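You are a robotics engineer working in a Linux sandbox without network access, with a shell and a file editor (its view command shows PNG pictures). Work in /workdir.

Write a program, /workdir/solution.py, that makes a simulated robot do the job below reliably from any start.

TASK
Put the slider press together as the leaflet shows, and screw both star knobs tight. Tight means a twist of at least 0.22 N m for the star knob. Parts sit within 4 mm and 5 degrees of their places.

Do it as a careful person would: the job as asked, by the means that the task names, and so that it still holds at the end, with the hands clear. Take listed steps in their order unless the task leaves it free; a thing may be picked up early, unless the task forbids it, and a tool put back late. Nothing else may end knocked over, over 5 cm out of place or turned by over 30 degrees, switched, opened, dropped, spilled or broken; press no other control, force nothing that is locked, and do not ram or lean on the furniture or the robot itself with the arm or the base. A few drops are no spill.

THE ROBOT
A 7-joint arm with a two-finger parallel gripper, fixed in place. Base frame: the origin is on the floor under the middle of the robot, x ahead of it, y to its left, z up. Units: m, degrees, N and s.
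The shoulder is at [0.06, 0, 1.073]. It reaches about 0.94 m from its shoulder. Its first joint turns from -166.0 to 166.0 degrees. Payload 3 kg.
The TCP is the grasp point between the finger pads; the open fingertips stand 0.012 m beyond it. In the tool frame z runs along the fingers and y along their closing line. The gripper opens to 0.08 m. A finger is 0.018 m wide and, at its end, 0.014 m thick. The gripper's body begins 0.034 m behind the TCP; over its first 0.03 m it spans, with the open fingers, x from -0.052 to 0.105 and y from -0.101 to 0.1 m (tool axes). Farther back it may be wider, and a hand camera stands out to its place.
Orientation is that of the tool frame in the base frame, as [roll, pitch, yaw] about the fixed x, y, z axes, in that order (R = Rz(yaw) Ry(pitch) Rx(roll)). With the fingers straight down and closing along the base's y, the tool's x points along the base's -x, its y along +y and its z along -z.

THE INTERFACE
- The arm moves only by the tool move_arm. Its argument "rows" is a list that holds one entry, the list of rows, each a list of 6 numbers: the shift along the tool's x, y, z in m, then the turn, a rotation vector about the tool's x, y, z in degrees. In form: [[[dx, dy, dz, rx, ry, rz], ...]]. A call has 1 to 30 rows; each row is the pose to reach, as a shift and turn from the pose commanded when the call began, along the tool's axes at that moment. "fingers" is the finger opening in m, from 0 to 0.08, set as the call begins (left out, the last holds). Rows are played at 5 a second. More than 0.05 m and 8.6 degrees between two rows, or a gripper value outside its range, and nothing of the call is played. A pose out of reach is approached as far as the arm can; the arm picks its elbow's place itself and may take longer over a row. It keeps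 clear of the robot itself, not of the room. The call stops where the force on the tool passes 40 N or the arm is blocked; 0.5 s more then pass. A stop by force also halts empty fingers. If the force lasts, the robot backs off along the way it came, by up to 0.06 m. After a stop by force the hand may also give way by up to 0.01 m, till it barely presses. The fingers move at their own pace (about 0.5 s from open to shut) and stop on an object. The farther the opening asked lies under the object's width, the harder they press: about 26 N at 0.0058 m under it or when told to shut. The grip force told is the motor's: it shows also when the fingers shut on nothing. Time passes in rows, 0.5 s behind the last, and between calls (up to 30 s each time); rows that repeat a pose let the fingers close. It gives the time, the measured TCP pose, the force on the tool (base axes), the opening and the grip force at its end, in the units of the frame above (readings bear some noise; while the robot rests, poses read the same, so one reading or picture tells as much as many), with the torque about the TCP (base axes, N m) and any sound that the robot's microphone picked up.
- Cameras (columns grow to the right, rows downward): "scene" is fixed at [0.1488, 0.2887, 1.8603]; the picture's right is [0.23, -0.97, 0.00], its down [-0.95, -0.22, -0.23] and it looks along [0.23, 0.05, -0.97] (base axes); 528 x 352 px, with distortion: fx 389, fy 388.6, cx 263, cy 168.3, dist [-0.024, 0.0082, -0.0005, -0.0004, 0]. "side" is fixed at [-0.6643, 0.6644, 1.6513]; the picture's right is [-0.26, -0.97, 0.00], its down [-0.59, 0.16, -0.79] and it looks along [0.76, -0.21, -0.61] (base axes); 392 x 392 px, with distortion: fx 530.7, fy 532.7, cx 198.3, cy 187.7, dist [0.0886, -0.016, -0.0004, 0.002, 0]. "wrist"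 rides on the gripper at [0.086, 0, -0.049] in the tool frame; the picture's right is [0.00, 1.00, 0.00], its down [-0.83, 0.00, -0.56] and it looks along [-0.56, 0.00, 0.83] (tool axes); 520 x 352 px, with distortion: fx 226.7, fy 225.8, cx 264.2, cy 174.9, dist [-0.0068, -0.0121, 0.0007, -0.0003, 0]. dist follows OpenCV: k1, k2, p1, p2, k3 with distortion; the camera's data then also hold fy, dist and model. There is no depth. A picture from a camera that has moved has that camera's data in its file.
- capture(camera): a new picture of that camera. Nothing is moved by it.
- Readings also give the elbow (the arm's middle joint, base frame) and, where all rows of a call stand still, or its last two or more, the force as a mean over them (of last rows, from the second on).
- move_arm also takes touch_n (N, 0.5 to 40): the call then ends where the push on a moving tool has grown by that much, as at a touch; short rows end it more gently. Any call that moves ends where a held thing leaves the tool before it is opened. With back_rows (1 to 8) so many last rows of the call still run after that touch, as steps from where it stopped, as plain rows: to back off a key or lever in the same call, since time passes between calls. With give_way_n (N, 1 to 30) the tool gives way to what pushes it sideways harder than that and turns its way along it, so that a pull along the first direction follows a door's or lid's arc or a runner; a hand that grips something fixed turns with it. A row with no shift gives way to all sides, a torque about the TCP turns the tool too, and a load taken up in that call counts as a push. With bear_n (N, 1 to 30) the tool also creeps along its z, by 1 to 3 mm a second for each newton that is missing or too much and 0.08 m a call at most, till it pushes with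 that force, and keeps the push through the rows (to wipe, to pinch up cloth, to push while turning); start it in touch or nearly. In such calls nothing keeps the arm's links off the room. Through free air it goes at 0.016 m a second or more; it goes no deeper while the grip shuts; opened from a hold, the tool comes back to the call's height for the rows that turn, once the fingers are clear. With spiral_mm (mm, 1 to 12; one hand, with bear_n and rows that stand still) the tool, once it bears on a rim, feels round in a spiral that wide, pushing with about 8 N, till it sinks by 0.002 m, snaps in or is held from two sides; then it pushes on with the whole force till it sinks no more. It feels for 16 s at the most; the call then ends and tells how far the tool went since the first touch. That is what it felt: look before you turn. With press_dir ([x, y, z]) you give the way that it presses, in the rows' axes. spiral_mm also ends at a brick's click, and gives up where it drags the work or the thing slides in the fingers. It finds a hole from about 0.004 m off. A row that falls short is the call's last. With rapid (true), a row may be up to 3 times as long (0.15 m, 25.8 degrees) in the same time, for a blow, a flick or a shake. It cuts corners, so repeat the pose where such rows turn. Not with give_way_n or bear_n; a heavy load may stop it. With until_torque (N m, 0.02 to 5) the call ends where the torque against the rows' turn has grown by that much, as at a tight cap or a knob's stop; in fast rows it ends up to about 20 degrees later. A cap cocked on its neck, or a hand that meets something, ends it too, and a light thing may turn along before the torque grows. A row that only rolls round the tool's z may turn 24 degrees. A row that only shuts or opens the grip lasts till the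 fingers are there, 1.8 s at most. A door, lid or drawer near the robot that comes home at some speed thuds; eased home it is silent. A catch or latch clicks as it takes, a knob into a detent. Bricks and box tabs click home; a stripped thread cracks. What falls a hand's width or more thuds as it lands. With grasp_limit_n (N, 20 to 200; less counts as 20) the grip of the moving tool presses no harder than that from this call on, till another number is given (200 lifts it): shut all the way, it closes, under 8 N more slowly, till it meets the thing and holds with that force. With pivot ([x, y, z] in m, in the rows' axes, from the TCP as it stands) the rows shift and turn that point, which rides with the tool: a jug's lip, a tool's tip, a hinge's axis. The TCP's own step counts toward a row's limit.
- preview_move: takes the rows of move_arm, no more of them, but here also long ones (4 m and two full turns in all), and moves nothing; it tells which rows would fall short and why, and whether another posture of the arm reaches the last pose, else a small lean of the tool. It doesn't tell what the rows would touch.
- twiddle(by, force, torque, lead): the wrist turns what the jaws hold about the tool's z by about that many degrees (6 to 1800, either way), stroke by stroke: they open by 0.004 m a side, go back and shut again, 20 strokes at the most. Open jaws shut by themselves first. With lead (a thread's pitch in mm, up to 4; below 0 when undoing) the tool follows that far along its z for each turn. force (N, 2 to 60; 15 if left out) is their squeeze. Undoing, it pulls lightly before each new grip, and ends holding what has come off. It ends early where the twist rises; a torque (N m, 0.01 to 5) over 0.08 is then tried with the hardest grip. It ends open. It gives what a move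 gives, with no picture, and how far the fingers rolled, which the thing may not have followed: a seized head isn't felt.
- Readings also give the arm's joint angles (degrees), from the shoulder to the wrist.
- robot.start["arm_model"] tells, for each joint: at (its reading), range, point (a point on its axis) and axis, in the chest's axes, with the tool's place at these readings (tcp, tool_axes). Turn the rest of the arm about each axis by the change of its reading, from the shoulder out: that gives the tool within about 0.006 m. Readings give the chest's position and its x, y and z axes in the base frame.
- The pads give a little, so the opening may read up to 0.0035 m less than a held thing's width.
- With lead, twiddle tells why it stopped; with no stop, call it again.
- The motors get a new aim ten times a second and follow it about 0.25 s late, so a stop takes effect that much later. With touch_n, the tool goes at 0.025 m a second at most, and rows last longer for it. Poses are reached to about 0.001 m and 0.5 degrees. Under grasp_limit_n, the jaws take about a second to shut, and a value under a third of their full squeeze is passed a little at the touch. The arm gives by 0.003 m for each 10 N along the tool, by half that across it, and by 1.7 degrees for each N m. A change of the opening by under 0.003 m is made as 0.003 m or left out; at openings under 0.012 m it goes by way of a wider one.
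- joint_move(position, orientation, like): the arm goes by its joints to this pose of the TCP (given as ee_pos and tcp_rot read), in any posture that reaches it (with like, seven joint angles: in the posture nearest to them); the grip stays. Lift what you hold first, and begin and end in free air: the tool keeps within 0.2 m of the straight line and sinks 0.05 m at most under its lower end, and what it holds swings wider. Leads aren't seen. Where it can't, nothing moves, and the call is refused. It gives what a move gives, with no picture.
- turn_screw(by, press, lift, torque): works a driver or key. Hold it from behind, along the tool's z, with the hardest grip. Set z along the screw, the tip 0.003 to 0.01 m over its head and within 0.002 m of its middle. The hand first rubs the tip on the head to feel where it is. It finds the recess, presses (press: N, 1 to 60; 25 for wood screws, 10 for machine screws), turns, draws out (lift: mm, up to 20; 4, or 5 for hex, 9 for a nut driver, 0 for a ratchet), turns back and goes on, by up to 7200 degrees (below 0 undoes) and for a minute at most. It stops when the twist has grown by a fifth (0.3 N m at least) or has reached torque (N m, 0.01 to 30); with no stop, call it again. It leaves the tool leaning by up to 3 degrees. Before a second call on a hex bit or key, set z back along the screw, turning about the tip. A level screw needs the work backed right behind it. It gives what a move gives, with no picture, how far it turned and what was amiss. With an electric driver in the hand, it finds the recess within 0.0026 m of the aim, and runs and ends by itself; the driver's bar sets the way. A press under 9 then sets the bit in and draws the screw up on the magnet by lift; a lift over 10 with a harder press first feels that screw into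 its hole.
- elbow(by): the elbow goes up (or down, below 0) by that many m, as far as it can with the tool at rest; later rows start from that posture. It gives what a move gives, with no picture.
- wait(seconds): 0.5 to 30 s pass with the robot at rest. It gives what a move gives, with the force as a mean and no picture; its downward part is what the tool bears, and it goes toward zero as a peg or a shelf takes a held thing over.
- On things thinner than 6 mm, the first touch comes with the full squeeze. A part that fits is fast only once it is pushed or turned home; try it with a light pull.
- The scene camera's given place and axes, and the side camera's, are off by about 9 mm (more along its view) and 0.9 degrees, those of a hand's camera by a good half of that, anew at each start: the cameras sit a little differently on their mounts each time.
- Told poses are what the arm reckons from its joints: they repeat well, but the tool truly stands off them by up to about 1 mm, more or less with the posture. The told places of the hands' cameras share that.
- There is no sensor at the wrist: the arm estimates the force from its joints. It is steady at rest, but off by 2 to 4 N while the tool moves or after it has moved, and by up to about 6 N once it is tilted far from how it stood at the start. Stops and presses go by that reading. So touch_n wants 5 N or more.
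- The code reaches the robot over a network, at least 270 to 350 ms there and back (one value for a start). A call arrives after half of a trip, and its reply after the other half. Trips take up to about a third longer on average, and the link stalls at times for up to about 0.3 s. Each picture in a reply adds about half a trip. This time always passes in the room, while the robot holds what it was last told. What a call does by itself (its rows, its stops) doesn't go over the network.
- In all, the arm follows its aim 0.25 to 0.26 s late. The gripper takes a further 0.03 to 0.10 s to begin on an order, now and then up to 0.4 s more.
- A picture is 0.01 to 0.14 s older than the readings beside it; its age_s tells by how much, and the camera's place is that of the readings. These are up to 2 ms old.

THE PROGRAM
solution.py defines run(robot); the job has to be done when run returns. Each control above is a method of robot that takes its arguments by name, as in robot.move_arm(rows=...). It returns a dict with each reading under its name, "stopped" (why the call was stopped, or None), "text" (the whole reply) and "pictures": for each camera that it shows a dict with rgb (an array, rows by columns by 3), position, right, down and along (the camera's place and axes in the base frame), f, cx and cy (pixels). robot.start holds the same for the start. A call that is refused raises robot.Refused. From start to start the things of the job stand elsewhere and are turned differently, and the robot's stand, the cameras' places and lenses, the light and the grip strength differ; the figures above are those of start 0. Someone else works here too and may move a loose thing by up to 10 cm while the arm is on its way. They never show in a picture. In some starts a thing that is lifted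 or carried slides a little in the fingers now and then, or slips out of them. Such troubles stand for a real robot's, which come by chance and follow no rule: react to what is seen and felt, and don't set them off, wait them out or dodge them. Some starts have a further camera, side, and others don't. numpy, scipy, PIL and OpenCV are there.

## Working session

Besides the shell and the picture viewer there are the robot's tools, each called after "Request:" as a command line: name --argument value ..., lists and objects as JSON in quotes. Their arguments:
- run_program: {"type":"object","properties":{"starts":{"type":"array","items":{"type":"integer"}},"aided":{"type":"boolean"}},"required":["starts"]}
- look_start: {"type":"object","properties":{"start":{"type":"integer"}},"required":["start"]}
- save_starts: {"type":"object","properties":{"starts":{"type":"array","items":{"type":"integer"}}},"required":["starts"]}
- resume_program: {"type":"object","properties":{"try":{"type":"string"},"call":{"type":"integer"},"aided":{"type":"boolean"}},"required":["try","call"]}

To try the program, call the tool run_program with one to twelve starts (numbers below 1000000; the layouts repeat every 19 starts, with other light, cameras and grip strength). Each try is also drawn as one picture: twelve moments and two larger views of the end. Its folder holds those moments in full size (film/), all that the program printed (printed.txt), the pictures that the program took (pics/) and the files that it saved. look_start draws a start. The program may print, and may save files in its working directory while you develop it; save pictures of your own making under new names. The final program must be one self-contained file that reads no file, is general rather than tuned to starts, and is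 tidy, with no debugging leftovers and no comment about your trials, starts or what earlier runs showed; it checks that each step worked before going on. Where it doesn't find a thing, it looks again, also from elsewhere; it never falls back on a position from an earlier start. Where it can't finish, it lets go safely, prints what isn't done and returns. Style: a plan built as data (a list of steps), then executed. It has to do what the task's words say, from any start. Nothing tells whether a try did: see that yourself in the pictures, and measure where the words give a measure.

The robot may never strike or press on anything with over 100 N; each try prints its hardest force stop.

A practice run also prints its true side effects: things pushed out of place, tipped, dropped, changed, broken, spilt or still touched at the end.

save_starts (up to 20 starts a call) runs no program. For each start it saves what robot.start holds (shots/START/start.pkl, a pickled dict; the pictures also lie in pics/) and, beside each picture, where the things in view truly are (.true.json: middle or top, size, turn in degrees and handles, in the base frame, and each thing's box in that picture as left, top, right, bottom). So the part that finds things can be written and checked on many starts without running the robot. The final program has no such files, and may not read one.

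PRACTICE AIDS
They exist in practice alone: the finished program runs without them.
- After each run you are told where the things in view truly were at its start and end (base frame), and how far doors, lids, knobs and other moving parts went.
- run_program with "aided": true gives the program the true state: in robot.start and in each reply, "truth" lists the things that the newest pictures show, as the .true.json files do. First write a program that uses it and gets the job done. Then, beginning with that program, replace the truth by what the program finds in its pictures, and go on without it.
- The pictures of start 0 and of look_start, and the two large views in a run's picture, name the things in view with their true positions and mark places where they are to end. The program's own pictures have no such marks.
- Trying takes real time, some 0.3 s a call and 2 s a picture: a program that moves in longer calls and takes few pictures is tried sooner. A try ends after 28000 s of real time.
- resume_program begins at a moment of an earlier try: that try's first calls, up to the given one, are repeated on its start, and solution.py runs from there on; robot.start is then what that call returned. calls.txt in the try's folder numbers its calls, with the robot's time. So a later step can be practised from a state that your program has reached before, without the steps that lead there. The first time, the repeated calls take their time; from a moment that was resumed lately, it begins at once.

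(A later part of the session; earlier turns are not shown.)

Request:
run_program --starts '[1010,1011,1012,1013,1014,1015,1016,1017,1018,1019,1020,1021]'

```text
start 1010: the program ran to its end; ended at 1217 s after 403 calls; force stops 0; side effects: none; picture: runs/043_start1010/film.png
truly, at the start (base frame, m): press base middle [0.368, 0.436, 0.793], turned 73.0 degrees; floor disc middle [0.105, 0.716, 0.75], turned 114.0 degrees; mould ring middle [-0.01, 0.738, 0.759], turned -135.0 degrees; patty punch middle [0.274, 0.658, 0.778], turned -45.0 degrees; floor disc middle [0.129, 0.514, 0.75], turned -45.0 degrees; mould ring middle [0.202, 0.586, 0.763], turned -45.0 degrees; patty punch middle [0.505, 0.274, 0.778], turned -46.0 degrees; floor disc middle [0.143, 0.645, 0.75], turned -45.0 degrees; mould ring middle [0.156, 0.776, 0.763], turned -45.0 degrees; patty punch middle [0.593, -0.018, 0.774], turned -137.0 degrees; floor disc middle [-0.068, 0.677, 0.746], turned 53.0 degrees; mould ring middle [0.088, 0.584, 0.763], turned 128.0 degrees; patty punch middle [0.589, 0.112, 0.778], turned -20.0 degrees; pressure plate middle [0.644, 0.293, 0.767], turned -46.0 degrees; spacer sleeve middle [0.482, 0.193, 0.775], turned 22.0 degrees; spacer sleeve middle [0.542, 0.067, 0.775], turned -76.0 degrees
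truly, at the end (base frame, m): press base middle [0.367, 0.436, 0.793], turned 74.0 degrees; floor disc middle [0.421, 0.467, 0.764], turned 107.0 degrees; mould ring middle [0.338, 0.491, 0.777], turned 147.0 degrees; patty punch middle [0.42, 0.466, 0.804], turned -62.0 degrees; floor disc middle [0.395, 0.382, 0.764], turned -65.0 degrees; mould ring middle [0.421, 0.466, 0.777], turned -57.0 degrees; patty punch middle [0.395, 0.382, 0.804], turned -19.0 degrees; floor disc middle [0.313, 0.407, 0.764], turned -75.0 degrees; mould ring middle [0.314, 0.406, 0.777], turned 8.0 degrees; patty punch middle [0.338, 0.491, 0.804], turned -81.0 degrees; floor disc middle [0.338, 0.492, 0.764], turned 33.0 degrees; mould ring middle [0.395, 0.382, 0.777], turned 102.0 degrees; patty punch middle [0.314, 0.406, 0.804], turned 105.0 degrees; pressure plate middle [0.368, 0.437, 0.843], turned -107.0 degrees; spacer sleeve middle [0.397, 0.536, 0.789], turned 56.0 degrees; spacer sleeve middle [0.337, 0.337, 0.789], turned -44.0 degrees
seat floor disc, attempt 1: the fingers shut to 0 mm, not on the floor disc
seat punch, attempt 1: stopped in row 5: the held thing left the tool; the commanded pose is now the measured one

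start 1011: the program ran to its end; ended at 1034 s after 346 calls; force stops 0; side effects: none; picture: runs/043_start1011/film.png
truly, at the start (base frame, m): press base middle [0.519, 0.457, 0.793], turned -144.0 degrees; floor disc middle [0.153, 0.631, 0.75], turned -45.0 degrees; mould ring middle [0.226, 0.704, 0.763], turned -45.0 degrees; patty punch middle [0.415, 0.658, 0.778], turned -45.0 degrees; floor disc middle [0.271, 0.514, 0.75], turned -45.0 degrees; mould ring middle [0.343, 0.586, 0.763], turned -45.0 degrees; patty punch middle [0.644, 0.26, 0.778], turned -45.0 degrees; floor disc middle [0.286, 0.767, 0.75], turned 65.0 degrees; mould ring middle [0.073, 0.671, 0.759], turned 81.0 degrees; patty punch middle [0.703, 0.201, 0.778], turned -45.0 degrees; floor disc middle [0.231, 0.598, 0.75], turned 16.0 degrees; mould ring middle [0.21, 0.814, 0.759], turned 67.0 degrees; patty punch middle [0.771, 0.016, 0.774], turned -147.0 degrees; pressure plate middle [0.783, 0.281, 0.767], turned -45.0 degrees; spacer sleeve middle [0.845, 0.101, 0.771], turned 74.0 degrees; spacer sleeve middle [0.724, -0.023, 0.771], turned 167.0 degrees
truly, at the end (base frame, m): press base middle [0.517, 0.457, 0.793], turned -145.0 degrees; floor disc middle [0.529, 0.518, 0.764], turned -99.0 degrees; mould ring middle [0.579, 0.448, 0.777], turned -76.0 degrees; patty punch middle [0.578, 0.448, 0.804], turned -62.0 degrees; floor disc middle [0.578, 0.448, 0.764], turned -74.0 degrees; mould ring middle [0.457, 0.466, 0.777], turned -12.0 degrees; patty punch middle [0.507, 0.397, 0.804], turned -39.0 degrees; floor disc middle [0.507, 0.396, 0.764], turned 104.0 degrees; mould ring middle [0.529, 0.517, 0.777], turned -11.0 degrees; patty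 punch middle [0.458, 0.466, 0.804], turned -60.0 degrees; floor disc middle [0.457, 0.466, 0.764], turned 41.0 degrees; mould ring middle [0.507, 0.396, 0.777], turned 89.0 degrees; patty punch middle [0.529, 0.517, 0.804], turned -122.0 degrees; pressure plate middle [0.518, 0.457, 0.843], turned 36.0 degrees; spacer sleeve middle [0.432, 0.397, 0.789], turned 107.0 degrees; spacer sleeve middle [0.602, 0.517, 0.789], turned -143.0 degrees

start 1012: the program ran to its end; ended at 1127 s after 369 calls; force stops 0; side effects: none; picture: runs/043_start1012/film.png
truly, at the start (base frame, m): press base middle [0.443, 0.394, 0.793], turned -43.0 degrees; floor disc middle [0.042, 0.63, 0.746], turned -71.0 degrees; mould ring middle [0.127, 0.724, 0.759], turned 1.0 degrees; patty punch middle [0.38, 0.623, 0.778], turned -45.0 degrees; floor disc middle [0.185, 0.525, 0.75], turned -87.0 degrees; mould ring middle [0.308, 0.551, 0.763], turned -45.0 degrees; patty punch middle [0.595, 0.225, 0.778], turned -46.0 degrees; floor disc middle [0.249, 0.61, 0.75], turned -45.0 degrees; mould ring middle [0.262, 0.74, 0.763], turned -45.0 degrees; patty punch middle [0.815, 0.063, 0.774], turned -40.0 degrees; floor disc middle [0.148, 0.601, 0.75], turned -143.0 degrees; mould ring middle [0.303, 0.664, 0.763], turned -120.0 degrees; patty punch middle [0.656, 0.168, 0.778], turned -139.0 degrees; pressure plate middle [0.734, 0.244, 0.767], turned -46.0 degrees; spacer sleeve middle [0.732, -0.025, 0.771], turned 10.0 degrees; spacer sleeve middle [0.546, 0.172, 0.775], turned -30.0 degrees
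truly, at the end (base frame, m): press base middle [0.442, 0.393, 0.793], turned -43.0 degrees; floor disc middle [0.438, 0.455, 0.764], turned -154.0 degrees; mould ring middle [0.444, 0.333, 0.777], turned -66.0 degrees; patty punch middle [0.445, 0.333, 0.804], turned -90.0 degrees; floor disc middle [0.445, 0.333, 0.764], turned -174.0 degrees; mould ring middle [0.502, 0.395, 0.777], turned -80.0 degrees; patty punch middle [0.502, 0.395, 0.804], turned -24.0 degrees; floor disc middle [0.503, 0.395, 0.764], turned -80.0 degrees; mould ring middle [0.438, 0.456, 0.777], turned -7.0 degrees; patty punch middle [0.38, 0.393, 0.804], turned 12.0 degrees; floor disc middle [0.38, 0.392, 0.764], turned -170.0 degrees; mould ring middle [0.38, 0.392, 0.777], turned -133.0 degrees; patty punch middle [0.439, 0.456, 0.804], turned -140.0 degrees; pressure plate middle [0.442, 0.394, 0.843], turned -43.0 degrees; spacer sleeve middle [0.366, 0.464, 0.789], turned 71.0 degrees; spacer sleeve middle [0.518, 0.323, 0.789], turned -9.0 degrees
seat floor disc, attempt 1: stopped in row 7: the force on the tool changed by as much as was asked; the commanded pose now lies on the row's line, as far along as the tool got

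start 1013: the program ran to its end; ended at 1022 s after 345 calls; force stops 0; side effects: none; picture: runs/043_start1013/film.png
truly, at the start (base frame, m): press base middle [0.52, 0.43, 0.793], turned -115.0 degrees; floor disc middle [0.123, 0.64, 0.75], turned -45.0 degrees; mould ring middle [0.168, 0.708, 0.763], turned -154.0 degrees; patty punch middle [0.385, 0.668, 0.778], turned -45.0 degrees; floor disc middle [0.241, 0.523, 0.75], turned -45.0 degrees; mould ring middle [0.313, 0.596, 0.763], turned -45.0 degrees; patty punch middle [0.644, 0.26, 0.778], turned -45.0 degrees; floor disc middle [0.254, 0.654, 0.75], turned -45.0 degrees; mould ring middle [0.267, 0.785, 0.763], turned -45.0 degrees; patty punch middle [0.571, 0.186, 0.778], turned 26.0 degrees; floor disc middle [0.182, 0.582, 0.75], turned -45.0 degrees; mould ring middle [0.326, 0.727, 0.763], turned -45.0 degrees; patty punch middle [0.762, 0.142, 0.778], turned -45.0 degrees; pressure plate middle [0.783, 0.281, 0.767], turned -45.0 degrees; spacer sleeve middle [0.743, -0.009, 0.771], turned -54.0 degrees; spacer sleeve middle [0.699, 0.029, 0.775], turned -56.0 degrees
truly, at the end (base frame, m): press base middle [0.518, 0.43, 0.793], turned -115.0 degrees; floor disc middle [0.497, 0.488, 0.764], turned -70.0 degrees; mould ring middle [0.461, 0.408, 0.777], turned -107.0 degrees; patty punch middle [0.496, 0.489, 0.804], turned -59.0 degrees; floor disc middle [0.538, 0.372, 0.764], turned -58.0 degrees; mould ring middle [0.575, 0.453, 0.777], turned -77.0 degrees; patty punch middle [0.574, 0.453, 0.804], turned -21.0 degrees; floor disc middle [0.575, 0.452, 0.764], turned -77.0 degrees; mould ring middle [0.496, 0.488, 0.777], turned -107.0 degrees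; patty punch middle [0.538, 0.372, 0.804], turned 58.0 degrees; floor disc middle [0.46, 0.408, 0.764], turned -92.0 degrees; mould ring middle [0.538, 0.372, 0.777], turned -67.0 degrees; patty punch middle [0.46, 0.408, 0.804], turned -14.0 degrees; pressure plate middle [0.517, 0.43, 0.843], turned 65.0 degrees; spacer sleeve middle [0.473, 0.336, 0.789], turned -9.0 degrees; spacer sleeve middle [0.562, 0.524, 0.789], turned 3.0 degrees

start 1014: the program ran to its end; ended at 1051 s after 354 calls; force stops 0; side effects: none; picture: runs/043_start1014/film.png
truly, at the start (base frame, m): press base middle [0.378, 0.441, 0.793], turned 7.0 degrees; floor disc middle [0.095, 0.611, 0.75], turned -21.0 degrees; mould ring middle [0.181, 0.687, 0.763], turned 8.0 degrees; patty punch middle [0.309, 0.694, 0.778], turned -45.0 degrees; floor disc middle [0.139, 0.534, 0.75], turned -97.0 degrees; mould ring middle [0.237, 0.622, 0.763], turned -45.0 degrees; patty punch middle [0.538, 0.295, 0.778], turned -45.0 degrees; floor disc middle [-0.037, 0.703, 0.746], turned 88.0 degrees; mould ring middle [0.192, 0.811, 0.763], turned -45.0 degrees; patty punch middle [0.597, 0.236, 0.778], turned -45.0 degrees; floor disc middle [0.027, 0.768, 0.746], turned 138.0 degrees; mould ring middle [0.25, 0.752, 0.763], turned -45.0 degrees; patty punch middle [0.588, 0.078, 0.778], turned -128.0 degrees; pressure plate middle [0.677, 0.316, 0.767], turned -45.0 degrees; spacer sleeve middle [0.501, 0.222, 0.775], turned 173.0 degrees; spacer sleeve middle [0.665, 0.093, 0.771], turned 61.0 degrees
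truly, at the end (base frame, m): press base middle [0.378, 0.441, 0.793], turned 8.0 degrees; floor disc middle [0.328, 0.479, 0.764], turned -19.0 degrees; mould ring middle [0.415, 0.491, 0.777], turned 9.0 degrees; patty punch middle [0.416, 0.491, 0.804], turned -29.0 degrees; floor disc middle [0.34, 0.394, 0.764], turned -39.0 degrees; mould ring middle [0.427, 0.406, 0.777], turned -77.0 degrees; patty punch middle [0.328, 0.479, 0.804], turned -4.0 degrees; floor disc middle [0.416, 0.49, 0.764], turned 77.0 degrees; mould ring middle [0.34, 0.394, 0.777], turned -4.0 degrees; patty punch middle [0.34, 0.394, 0.804], turned 25.0 degrees; floor disc middle [0.427, 0.405, 0.764], turned 95.0 degrees; mould ring middle [0.328, 0.479, 0.777], turned -49.0 degrees; patty punch middle [0.428, 0.406, 0.804], turned -90.0 degrees; pressure plate middle [0.378, 0.442, 0.843], turned 8.0 degrees; spacer sleeve middle [0.274, 0.428, 0.789], turned -167.0 degrees; spacer sleeve middle [0.48, 0.455, 0.789], turned 91.0 degrees

start 1015: the program ran to its end; ended at 1043 s after 348 calls; force stops 0; side effects: none; picture: runs/043_start1015/film.png
truly, at the start (base frame, m): press base middle [0.475, 0.386, 0.793], turned -121.0 degrees; floor disc middle [0.114, 0.622, 0.75], turned 150.0 degrees; mould ring middle [0.137, 0.738, 0.759], turned -150.0 degrees; patty punch middle [0.415, 0.658, 0.778], turned -45.0 degrees; floor disc middle [0.271, 0.514, 0.75], turned -45.0 degrees; mould ring middle [0.343, 0.586, 0.763], turned -45.0 degrees; patty punch middle [0.842, 0.083, 0.774], turned -28.0 degrees; floor disc middle [0.252, 0.676, 0.75], turned -73.0 degrees; mould ring middle [0.298, 0.776, 0.763], turned -45.0 degrees; patty punch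 middle [0.703, 0.201, 0.778], turned -45.0 degrees; floor disc middle [0.212, 0.573, 0.75], turned -45.0 degrees; mould ring middle [0.356, 0.717, 0.763], turned -45.0 degrees; patty punch middle [0.728, 0.132, 0.778], turned -140.0 degrees; pressure plate middle [0.783, 0.281, 0.767], turned -45.0 degrees; spacer sleeve middle [0.757, 0.182, 0.775], turned 35.0 degrees; spacer sleeve middle [0.755, 0.044, 0.771], turned 128.0 degrees
truly, at the end (base frame, m): press base middle [0.475, 0.386, 0.793], turned -121.0 degrees; floor disc middle [0.461, 0.447, 0.764], turned 80.0 degrees; mould ring middle [0.415, 0.371, 0.777], turned -111.0 degrees; patty punch middle [0.416, 0.371, 0.804], turned -70.0 degrees; floor disc middle [0.489, 0.326, 0.764], turned -71.0 degrees; mould ring middle [0.534, 0.402, 0.777], turned -50.0 degrees; patty punch middle [0.535, 0.402, 0.804], turned -1.0 degrees; floor disc middle [0.415, 0.371, 0.764], turned -117.0 degrees; mould ring middle [0.462, 0.447, 0.777], turned -100.0 degrees; patty punch middle [0.461, 0.447, 0.804], turned -13.0 degrees; floor disc middle [0.535, 0.402, 0.764], turned -70.0 degrees; mould ring middle [0.488, 0.326, 0.777], turned -73.0 degrees; patty punch middle [0.488, 0.326, 0.804], turned -101.0 degrees; pressure plate middle [0.476, 0.386, 0.843], turned 58.0 degrees; spacer sleeve middle [0.529, 0.475, 0.789], turned 89.0 degrees; spacer sleeve middle [0.421, 0.297, 0.789], turned 177.0 degrees

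start 1016: the program ran to its end; ended at 1283 s after 413 calls; force stops 0; side effects: none; picture: runs/043_start1016/film.png
truly, at the start (base frame, m): press base middle [0.578, 0.439, 0.793], turned 67.0 degrees; floor disc middle [0.224, 0.631, 0.75], turned -45.0 degrees; mould ring middle [0.186, 0.722, 0.759], turned -160.0 degrees; patty punch middle [0.486, 0.658, 0.778], turned -45.0 degrees; floor disc middle [0.342, 0.514, 0.75], turned -45.0 degrees; mould ring middle [0.414, 0.586, 0.763], turned -45.0 degrees; patty punch middle [0.798, -0.019, 0.774], turned -33.0 degrees; floor disc middle [0.355, 0.645, 0.75], turned -45.0 degrees; mould ring middle [0.315, 0.735, 0.763], turned 23.0 degrees; patty punch middle [0.761, 0.206, 0.778], turned -48.0 degrees; floor disc middle [0.283, 0.573, 0.75], turned -45.0 degrees; mould ring middle [0.427, 0.717, 0.763], turned -45.0 degrees; patty punch middle [0.817, 0.145, 0.778], turned -48.0 degrees; pressure plate middle [0.845, 0.282, 0.767], turned -48.0 degrees; spacer sleeve middle [0.894, 0.09, 0.771], turned 15.0 degrees; spacer sleeve middle [0.651, 0.161, 0.775], turned 31.0 degrees
truly, at the end (base frame, m): press base middle [0.577, 0.439, 0.793], turned 67.0 degrees; floor disc middle [0.634, 0.463, 0.764], turned -85.0 degrees; mould ring middle [0.6, 0.382, 0.777], turned 174.0 degrees; patty punch middle [0.635, 0.462, 0.804], turned 42.0 degrees; floor disc middle [0.555, 0.496, 0.764], turned -61.0 degrees; mould ring middle [0.635, 0.463, 0.777], turned -40.0 degrees; patty punch middle [0.521, 0.416, 0.804], turned 3.0 degrees; floor disc middle [0.521, 0.415, 0.764], turned -74.0 degrees; mould ring middle [0.52, 0.416, 0.777], turned 79.0 degrees; patty punch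 middle [0.556, 0.497, 0.804], turned -22.0 degrees; floor disc middle [0.599, 0.382, 0.764], turned -60.0 degrees; mould ring middle [0.555, 0.497, 0.777], turned -97.0 degrees; patty punch middle [0.6, 0.382, 0.804], turned -2.0 degrees; pressure plate middle [0.578, 0.44, 0.843], turned 67.0 degrees; spacer sleeve middle [0.617, 0.535, 0.789], turned -57.0 degrees; spacer sleeve middle [0.536, 0.343, 0.789], turned 47.0 degrees
seat floor disc, attempt 1: something is not where it was
seat punch, attempt 1: stopped in row 6: the held thing left the tool; the commanded pose is now the measured one

start 1017: the program ran to its end; ended at 1063 s after 354 calls; force stops 0; side effects: none; picture: runs/043_start1017/film.png
truly, at the start (base frame, m): press base middle [0.547, 0.332, 0.793], turned 123.0 degrees; floor disc middle [0.224, 0.561, 0.75], turned -45.0 degrees; mould ring middle [0.23, 0.686, 0.759], turned -172.0 degrees; patty punch middle [0.486, 0.588, 0.778], turned -45.0 degrees; floor disc middle [0.342, 0.443, 0.75], turned -45.0 degrees; mould ring middle [0.282, 0.504, 0.763], turned 137.0 degrees; patty punch middle [0.699, 0.182, 0.778], turned -43.0 degrees; floor disc middle [0.306, 0.623, 0.75], turned 147.0 degrees; mould ring middle [0.404, 0.68, 0.763], turned 140.0 degrees; patty punch middle [0.795, -0.093, 0.774], turned -42.0 degrees; floor disc middle [0.148, 0.612, 0.746], turned -150.0 degrees; mould ring middle [0.407, 0.527, 0.763], turned 154.0 degrees; patty punch middle [0.842, -0.04, 0.774], turned 42.0 degrees; pressure plate middle [0.837, 0.209, 0.767], turned -43.0 degrees; spacer sleeve middle [0.709, 0.072, 0.775], turned 109.0 degrees; spacer sleeve middle [0.874, 0.019, 0.771], turned -99.0 degrees
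truly, at the end (base frame, m): press base middle [0.545, 0.332, 0.793], turned 123.0 degrees; floor disc middle [0.557, 0.394, 0.764], turned -125.0 degrees; mould ring middle [0.484, 0.344, 0.777], turned 160.0 degrees; patty punch middle [0.556, 0.393, 0.804], turned -90.0 degrees; floor disc middle [0.485, 0.345, 0.764], turned -74.0 degrees; mould ring middle [0.557, 0.393, 0.777], turned 163.0 degrees; patty punch middle [0.484, 0.345, 0.804], turned -8.0 degrees; floor disc middle [0.605, 0.319, 0.764], turned 99.0 degrees; mould ring middle [0.605, 0.319, 0.777], turned 109.0 degrees; patty punch middle [0.605, 0.319, 0.804], turned -12.0 degrees; floor disc middle [0.533, 0.273, 0.764], turned 137.0 degrees; mould ring middle [0.533, 0.274, 0.777], turned 95.0 degrees; patty punch middle [0.533, 0.273, 0.804], turned 44.0 degrees; pressure plate middle [0.544, 0.333, 0.843], turned -56.0 degrees; spacer sleeve middle [0.602, 0.246, 0.789], turned 117.0 degrees; spacer sleeve middle [0.488, 0.419, 0.789], turned -64.0 degrees

start 1018: the program ran to its end; ended at 1118 s after 374 calls; force stops 1, the hardest at 40 N; side effects: none; picture: runs/043_start1018/film.png
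truly, at the start (base frame, m): press base middle [0.531, 0.403, 0.793], turned 10.0 degrees; floor disc middle [0.148, 0.686, 0.746], turned -101.0 degrees; mould ring middle [0.329, 0.745, 0.763], turned 105.0 degrees; patty punch middle [0.45, 0.623, 0.778], turned -45.0 degrees; floor disc middle [0.238, 0.637, 0.75], turned 32.0 degrees; mould ring middle [0.378, 0.551, 0.763], turned -45.0 degrees; patty punch middle [0.68, 0.224, 0.778], turned -45.0 degrees; floor disc middle [0.32, 0.61, 0.75], turned -45.0 degrees; mould ring middle [0.224, 0.757, 0.759], turned 45.0 degrees; patty punch middle [0.727, 0.144, 0.778], turned 176.0 degrees; floor disc middle [0.24, 0.523, 0.75], turned 80.0 degrees; mould ring middle [0.392, 0.682, 0.763], turned -45.0 degrees; patty punch middle [0.797, 0.107, 0.778], turned -45.0 degrees; pressure plate middle [0.818, 0.245, 0.767], turned -45.0 degrees; spacer sleeve middle [0.745, 0.057, 0.775], turned 44.0 degrees; spacer sleeve middle [0.876, 0.094, 0.771], turned 130.0 degrees
truly, at the end (base frame, m): press base middle [0.53, 0.403, 0.793], turned 10.0 degrees; floor disc middle [0.565, 0.453, 0.764], turned 174.0 degrees; mould ring middle [0.495, 0.353, 0.777], turned 142.0 degrees; patty punch middle [0.479, 0.438, 0.804], turned -36.0 degrees; floor disc middle [0.479, 0.438, 0.764], turned 23.0 degrees; mould ring middle [0.565, 0.454, 0.777], turned -106.0 degrees; patty punch middle [0.565, 0.453, 0.804], turned -63.0 degrees; floor disc middle [0.581, 0.369, 0.764], turned -85.0 degrees; mould ring middle [0.581, 0.368, 0.777], turned 4.0 degrees; patty punch middle [0.495, 0.354, 0.804], turned 164.0 degrees; floor disc middle [0.495, 0.353, 0.764], turned 28.0 degrees; mould ring middle [0.479, 0.438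, 0.777], turned -132.0 degrees; patty punch middle [0.582, 0.369, 0.804], turned -23.0 degrees; pressure plate middle [0.531, 0.403, 0.843], turned 10.0 degrees; spacer sleeve middle [0.632, 0.422, 0.789], turned 75.0 degrees; spacer sleeve middle [0.428, 0.384, 0.789], turned -178.0 degrees
seat floor disc, attempt 1: the fingers shut to 0 mm, not on the floor disc

start 1019: the program ran to its end; ended at 1224 s after 423 calls; force stops 0; side effects: none; picture: runs/043_start1019/film.png
truly, at the start (base frame, m): press base middle [0.475, 0.396, 0.793], turned -28.0 degrees; floor disc middle [0.153, 0.631, 0.75], turned -45.0 degrees; mould ring middle [0.281, 0.767, 0.763], turned 33.0 degrees; patty punch middle [0.071, 0.679, 0.774], turned -178.0 degrees; floor disc middle [0.267, 0.663, 0.75], turned 59.0 degrees; mould ring middle [0.422, 0.664, 0.763], turned -81.0 degrees; patty punch middle [0.644, 0.26, 0.778], turned -45.0 degrees; floor disc middle [0.313, 0.59, 0.75], turned -136.0 degrees; mould ring middle [0.135, 0.742, 0.759], turned -132.0 degrees; patty punch middle [0.703, 0.201, 0.778], turned -45.0 degrees; floor disc middle [0.212, 0.573, 0.75], turned -45.0 degrees; mould ring middle [0.263, 0.512, 0.763], turned 163.0 degrees; patty punch middle [0.681, 0.104, 0.778], turned -72.0 degrees; pressure plate middle [0.783, 0.281, 0.767], turned -45.0 degrees; spacer sleeve middle [0.736, 0.027, 0.771], turned -179.0 degrees; spacer sleeve middle [0.865, 0.121, 0.771], turned 15.0 degrees
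truly, at the end (base frame, m): press base middle [0.473, 0.396, 0.793], turned -28.0 degrees; floor disc middle [0.532, 0.413, 0.764], turned -70.0 degrees; mould ring middle [0.414, 0.379, 0.777], turned 49.0 degrees; patty punch middle [0.455, 0.455, 0.804], turned 135.0 degrees; floor disc middle [0.414, 0.379, 0.764], turned 9.0 degrees; mould ring middle [0.533, 0.412, 0.777], turned -89.0 degrees; patty punch middle [0.414, 0.38, 0.804], turned -45.0 degrees; floor disc middle [0.491, 0.337, 0.764], turned -179.0 degrees; mould ring middle [0.455, 0.455, 0.777], turned -171.0 degrees; patty punch middle [0.491, 0.339, 0.804], turned -61.0 degrees; floor disc middle [0.455, 0.455, 0.764], turned -88.0 degrees; mould ring middle [0.49, 0.338, 0.777], turned 100.0 degrees; patty punch middle [0.532, 0.413, 0.804], turned -29.0 degrees; pressure plate middle [0.473, 0.397, 0.843], turned -28.0 degrees; spacer sleeve middle [0.565, 0.347, 0.789], turned -145.0 degrees; spacer sleeve middle [0.382, 0.445, 0.789], turned 94.0 degrees
seat floor disc, attempt 1: the fingers shut to 0 mm, not on the floor disc
seat punch, attempt 1: stopped in row 5: the held thing left the tool; the commanded pose is now the measured one
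seat star knob, attempt 1: stopped in row 5: the force on the tool changed by as much as was asked; the commanded pose now lies on the row's line, as far along as the tool got

start 1020: the program ran to its end; ended at 1033 s after 346 calls; force stops 0; side effects: none; picture: runs/043_start1020/film.png
truly, at the start (base frame, m): press base middle [0.448, 0.442, 0.793], turned 179.0 degrees; floor disc middle [0.12, 0.698, 0.75], turned 7.0 degrees; mould ring middle [0.218, 0.752, 0.763], turned 46.0 degrees; patty punch middle [0.38, 0.694, 0.778], turned -45.0 degrees; floor disc middle [0.235, 0.549, 0.75], turned -45.0 degrees; mould ring middle [0.315, 0.639, 0.763], turned 126.0 degrees; patty punch middle [0.609, 0.295, 0.778], turned -45.0 degrees; floor disc middle [0.249, 0.68, 0.75], turned -45.0 degrees; mould ring middle [0.151, 0.827, 0.759], turned 130.0 degrees; patty punch middle [0.668, 0.236, 0.778], turned -45.0 degrees; floor disc middle [0.156, 0.585, 0.75], turned 99.0 degrees; mould ring middle [0.321, 0.752, 0.763], turned -45.0 degrees; patty punch middle [0.842, 0.151, 0.774], turned -176.0 degrees; pressure plate middle [0.747, 0.316, 0.767], turned -45.0 degrees; spacer sleeve middle [0.561, 0.182, 0.775], turned 167.0 degrees; spacer sleeve middle [0.655, 0.081, 0.775], turned -96.0 degrees
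truly, at the end (base frame, m): press base middle [0.447, 0.441, 0.793], turned 179.0 degrees; floor disc middle [0.404, 0.486, 0.764], turned -47.0 degrees; mould ring middle [0.489, 0.397, 0.777], turned -3.0 degrees; patty punch middle [0.404, 0.485, 0.804], turned -61.0 degrees; floor disc middle [0.492, 0.484, 0.764], turned -41.0 degrees; mould ring middle [0.493, 0.483, 0.777], turned 133.0 degrees; patty punch middle [0.49, 0.397, 0.804], turned -33.0 degrees; floor disc middle [0.49, 0.397, 0.764], turned -88.0 degrees; mould ring middle [0.401, 0.399, 0.777], turned 116.0 degrees; patty punch middle [0.493, 0.484, 0.804], turned 14.0 degrees; floor disc middle [0.402, 0.399, 0.764], turned 147.0 degrees; mould ring middle [0.404, 0.486, 0.777], turned 36.0 degrees; patty punch middle [0.402, 0.4, 0.804], turned -114.0 degrees; pressure plate middle [0.447, 0.441, 0.843], turned -1.0 degrees; spacer sleeve middle [0.551, 0.44, 0.789], turned 170.0 degrees; spacer sleeve middle [0.343, 0.443, 0.789], turned -38.0 degrees

start 1021: the program ran to its end; ended at 1235 s after 425 calls; force stops 0; side effects: none; picture: runs/043_start1021/film.png
truly, at the start (base frame, m): press base middle [0.496, 0.44, 0.793], turned 148.0 degrees; floor disc middle [0.094, 0.61, 0.75], turned -45.0 degrees; mould ring middle [0.165, 0.682, 0.763], turned -45.0 degrees; patty punch middle [0.355, 0.638, 0.778], turned -45.0 degrees; floor disc middle [0.212, 0.493, 0.75], turned -45.0 degrees; mould ring middle [0.284, 0.566, 0.763], turned -45.0 degrees; patty punch middle [0.609, 0.224, 0.778], turned -45.0 degrees; floor disc middle [0.225, 0.624, 0.75], turned -45.0 degrees; mould ring middle [0.207, 0.751, 0.763], turned -122.0 degrees; patty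 punch middle [0.668, 0.165, 0.778], turned -45.0 degrees; floor disc middle [0.153, 0.551, 0.75], turned -45.0 degrees; mould ring middle [0.306, 0.694, 0.763], turned 53.0 degrees; patty punch middle [0.726, 0.107, 0.778], turned -45.0 degrees; pressure plate middle [0.747, 0.245, 0.767], turned -45.0 degrees; spacer sleeve middle [0.787, 0.03, 0.771], turned 159.0 degrees; spacer sleeve middle [0.715, -0.028, 0.771], turned -16.0 degrees
truly, at the end (base frame, m): press base middle [0.495, 0.44, 0.793], turned 148.0 degrees; floor disc middle [0.509, 0.381, 0.764], turned -106.0 degrees; mould ring middle [0.509, 0.381, 0.777], turned -124.0 degrees; patty punch middle [0.434, 0.427, 0.804], turned -63.0 degrees; floor disc middle [0.48, 0.5, 0.764], turned -93.0 degrees; mould ring middle [0.434, 0.427, 0.777], turned -44.0 degrees; patty punch middle [0.509, 0.381, 0.804], turned -40.0 degrees; floor disc middle [0.555, 0.453, 0.764], turned -168.0 degrees; mould ring middle [0.48, 0.5, 0.777], turned -174.0 degrees; patty punch middle [0.48, 0.501, 0.804], turned -39.0 degrees; floor disc middle [0.435, 0.427, 0.764], turned -31.0 degrees; mould ring middle [0.555, 0.453, 0.777], turned 29.0 degrees; patty punch middle [0.555, 0.453, 0.804], turned -6.0 degrees; pressure plate middle [0.495, 0.44, 0.843], turned -32.0 degrees; spacer sleeve middle [0.408, 0.495, 0.789], turned -145.0 degrees; spacer sleeve middle [0.583, 0.385, 0.789], turned 33.0 degrees
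seat floor disc, attempt 1: stopped in row 7: the force on the tool changed by as much as was asked; the commanded pose now lies on the row's line, as far along as the tool got
seat floor disc, attempt 2: stopped in row 5: the held thing left the tool; the commanded pose is now the measured one
seat pressure plate, attempt 1: stopped in row 4: the held thing left the tool; the commanded pose is now the measured one
```

```bash
cd /workdir; md5sum solution.py runs/043_start1021/solution.py
grep -l "not done" runs/043_start*/printed.txt; for s in $(seq 1010 1021); do awk -v s=$s 'BEGIN{printf s": "}{if($4=="twiddle")printf "%.0f ",$2-t; t=$2}END{print ""}' runs/043_start$s/calls.txt; done
python3 - <<'E'
import cv2,glob,json,numpy as np
ims=[]
for s in range(1010,1022):
    d=f'runs/043_start{s}'
    calls=[l.split() for l in open(d+'/calls.txt')]
    pics=sorted(glob.glob(d+'/pics/*_wrist.png'),key=lambda x:int(x.split('/')[-1].split('_')[0]))
    caps=[i for i,c in enumerate(calls) if c[3]=='capture'];pics=pics[-len(caps):]
    after=[k for k,i in enumerate(caps) if calls[i-2][3]=='twiddle']
    assert len(after)==2,(s,after)
    for n,k in enumerate(after):
        im=cv2.imread(pics[k])[::-1,::-1][110:240,190:320]
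        im=cv2.resize((255*(im/255)**.75).astype(np.uint8),(240,240),interpolation=cv2.INTER_CUBIC)
        cv2.putText(im,f'{s} knob {n+1}',(4,16),0,.55,(0,255,255),1);ims.append(im)
cv2.imwrite('v/a.png',np.vstack([np.hstack(ims[i:i+6]) for i in range(0,24,6)]))
# true end middles (mm) copied from the run report: base x,y,yaw; discs, rings, punches; sleeves; plate x,y,yaw
R={1010:((367,436,74),[(421,467),(338,491),(420,466),(395,382),(421,466),(395,382),(313,407),(314,406),(338,491),(338,492),(395,382),(314,406)],[(397,536),(337,337)],(368,437,-107)),
1011:((517,457,-145),[(529,518),(579,448),(578,448),(578,448),(457,466),(507,397),(507,396),(529,517),(458,466),(457,466),(507,396),(529,517)],[(432,397),(602,517)],(518,457,36)),
1012:((442,393,-43),[(438,455),(444,333),(445,333),(445,333),(502,395),(502,395),(503,395),(438,456),(380,393),(380,392),(380,392),(439,456)],[(366,464),(518,323)],(442,394,-43)),
1013:((518,430,-115),[(497,488),(461,408),(496,489),(538,372),(575,453),(574,453),(575,452),(496,488),(538,372),(460,408),(538,372),(460,408)],[(473,336),(562,524)],(517,430,65)),
1014:((378,441,8),[(328,479),(415,491),(416,491),(340,394),(427,406),(328,479),(416,490),(340,394),(340,394),(427,405),(328,479),(428,406)],[(274,428),(480,455)],(378,442,8)),
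1015:((475,386,-121),[(461,447),(415,371),(416,371),(489,326),(534,402),(535,402),(415,371),(462,447),(461,447),(535,402),(488,326),(488,326)],[(529,475),(421,297)],(476,386,58)),
1016:((577,439,67),[(634,463),(600,382),(635,462),(555,496),(635,463),(521,416),(521,415),(520,416),(556,497),(599,382),(555,497),(600,382)],[(617,535),(536,343)],(578,440,67)),
1017:((545,332,123),[(557,394),(484,344),(556,393),(485,345),(557,393),(484,345),(605,319),(605,319),(605,319),(533,273),(533,274),(533,273)],[(602,246),(488,419)],(544,333,-56)),
1018:((530,403,10),[(565,453),(495,353),(479,438),(479,438),(565,454),(565,453),(581,369),(581,368),(495,354),(495,353),(479,438),(582,369)],[(632,422),(428,384)],(531,403,10)),
1019:((473,396,-28),[(532,413),(414,379),(455,455),(414,379),(533,412),(414,380),(491,337),(455,455),(491,339),(455,455),(490,338),(532,413)],[(565,347),(382,445)],(473,397,-28)),
1020:((447,441,179),[(404,486),(489,397),(404,485),(492,484),(493,483),(490,397),(490,397),(401,399),(493,484),(402,399),(404,486),(402,400)],[(551,440),(343,443)],(447,441,-1)),
1021:((495,440,148),[(509,381),(509,381),(434,427),(480,500),(434,427),(509,381),(555,453),(480,500),(480,501),(435,427),(555,453),(555,453)],[(408,495),(583,385)],(495,440,-32))}
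for s,(b,P,S,pl) in R.items():
    z=lambda p:(complex(*p[:2])-complex(*b[:2]))*np.exp(-1j*np.radians(b[2]))
    e=lambda p,t:abs(complex(abs(z(p).real),abs(z(p).imag))-t)
    print(s,'worst mm: pegs %.1f posts %.1f plate %.1f, plate turn %d'%(max(e(p,44+43j) for p in P),max(e(p,103.5) for p in S),e(pl,0),(pl[2]-b[2]+90)%180-90))
E
```

```text
f43b4fd150758fae1983f52488e14988  solution.py
f43b4fd150758fae1983f52488e14988  runs/043_start1021/solution.py
1010: 66 63 37 12 12 68 64 35 13 12 
1011: 65 62 33 11 12 64 63 34 11 12 
1012: 68 64 36 12 12 67 64 35 12 12 
1013: 65 63 35 12 12 63 62 35 12 12 
1014: 66 64 35 12 13 66 63 36 12 12 
1015: 62 64 34 11 12 64 62 34 12 12 
1016: 65 64 36 12 12 65 64 36 13 13 
1017: 65 63 35 13 12 66 62 35 12 13 
1018: 66 64 36 12 12 66 63 36 12 12 
1019: 64 62 34 11 12 65 61 34 12 12 
1020: 64 61 34 12 6 62 62 34 11 12 
1021: 64 62 34 11 12 64 63 34 12 12 
1010 worst mm: pegs 1.9 posts 1.6 plate 1.4, plate turn -1
1011 worst mm: pegs 2.0 posts 0.7 plate 1.0, plate turn 1
1012 worst mm: pegs 1.9 posts 0.7 plate 1.0, plate turn 0
1013 worst mm: pegs 2.0 posts 1.3 plate 1.0, plate turn 0
1014 worst mm: pegs 1.8 posts 2.1 plate 1.0, plate turn 0
1015 worst mm: pegs 1.7 posts 0.7 plate 1.0, plate turn -1
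1016 worst mm: pegs 1.6 posts 0.9 plate 1.4, plate turn 0
1017 worst mm: pegs 2.3 posts 1.0 plate 1.4, plate turn 1
1018 worst mm: pegs 1.4 posts 1.0 plate 1.0, plate turn 0
1019 worst mm: pegs 1.8 posts 0.7 plate 1.0, plate turn 0
1020 worst mm: pegs 1.5 posts 1.0 plate 0.0, plate turn 0
1021 worst mm: pegs 1.3 posts 0.8 plate 0.0, plate turn 0
```

View /workdir/v/a.png

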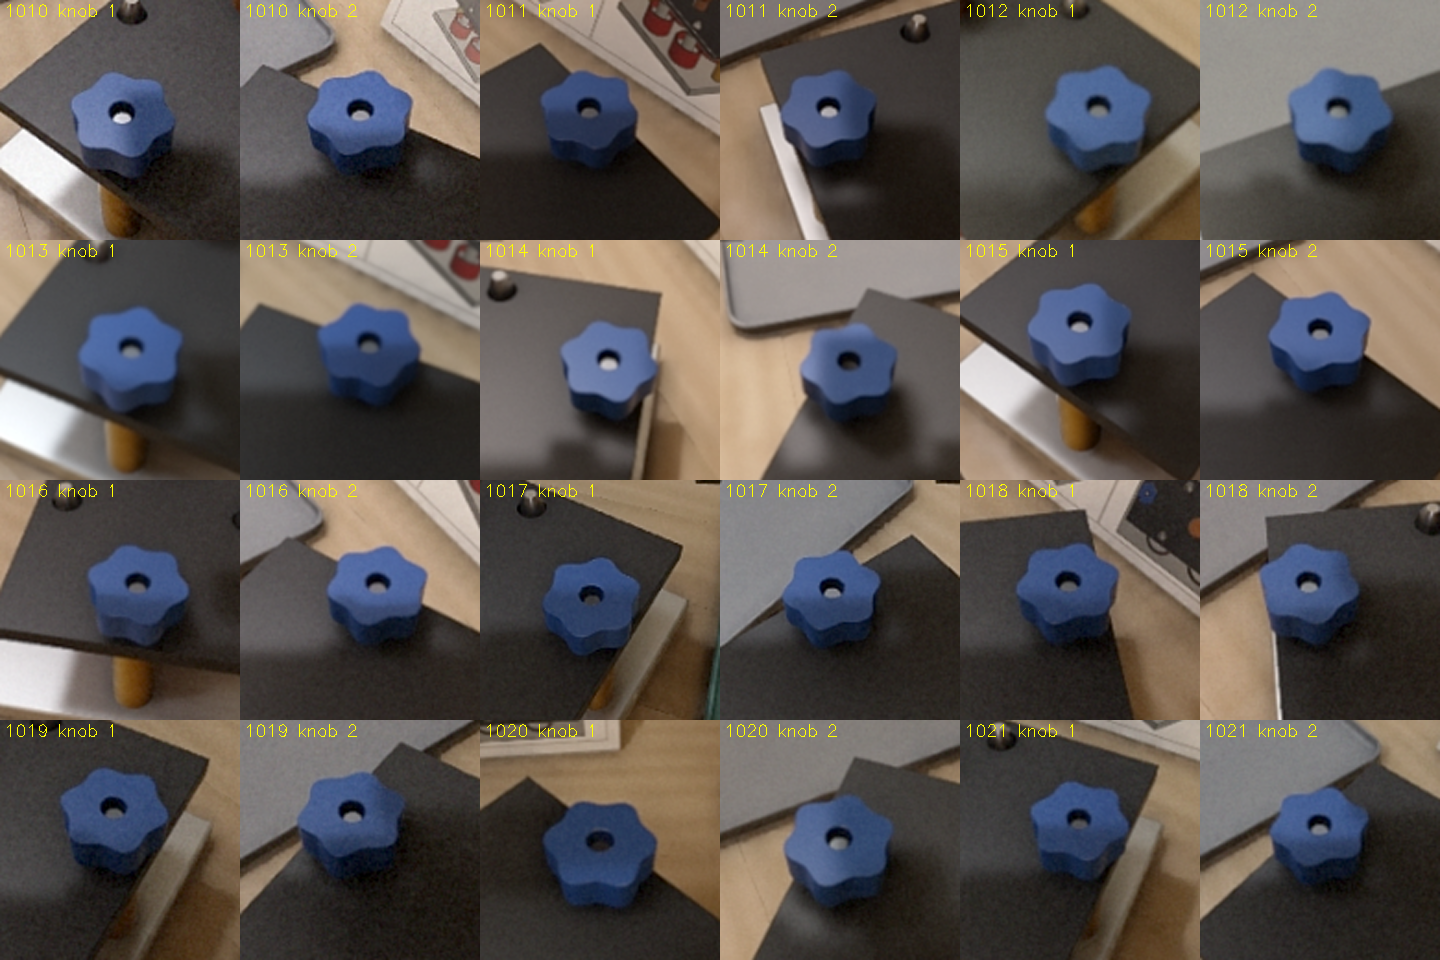

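```bash
cd /workdir && md5sum solution.py && python3 -m py_compile solution.py && wc -l solution.py && grep -nE "open\(|pickle|truth|imwrite|np\.load|np\.save" solution.py; tail -n 25 solution.py
```

```text
f43b4fd150758fae1983f52488e14988  solution.py
1333 solution.py
            arm.rise(tool.p[2] - 8 * MM)
            stopped = arm.order("twiddle", by=1800, lead=PITCH, torque=torque, force=30)
            if stopped and "twist" not in stopped:
                raise Trouble(stopped)
            if stopped and abs(arm.reading["fingers rolled"]) < 20:
                break
        else:
            raise Trouble("the knob does not come tight")
        arm.order("twiddle", by=40, torque=NIP, force=30)
        bench.base.riders.pop()
        knob = Thing(KNOB, self.place_of(step))
        try:
            down = bench.confirm(knob, [self.look_back(knob)]) and self.sits(knob, step)
        finally:
            bench.base.riders.append(Thing(KNOB, bench.base.pose.inverse() @ knob.pose))
        if not down:
            raise Trouble("the knob is not seen to be down on the plate")


def run(robot):
    job = Job(robot)
    job.work()
    job.withdraw()
    for step in job.remaining:
        print(f"not done: {step.action} the {step.kind.name} at {step.place}")
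```

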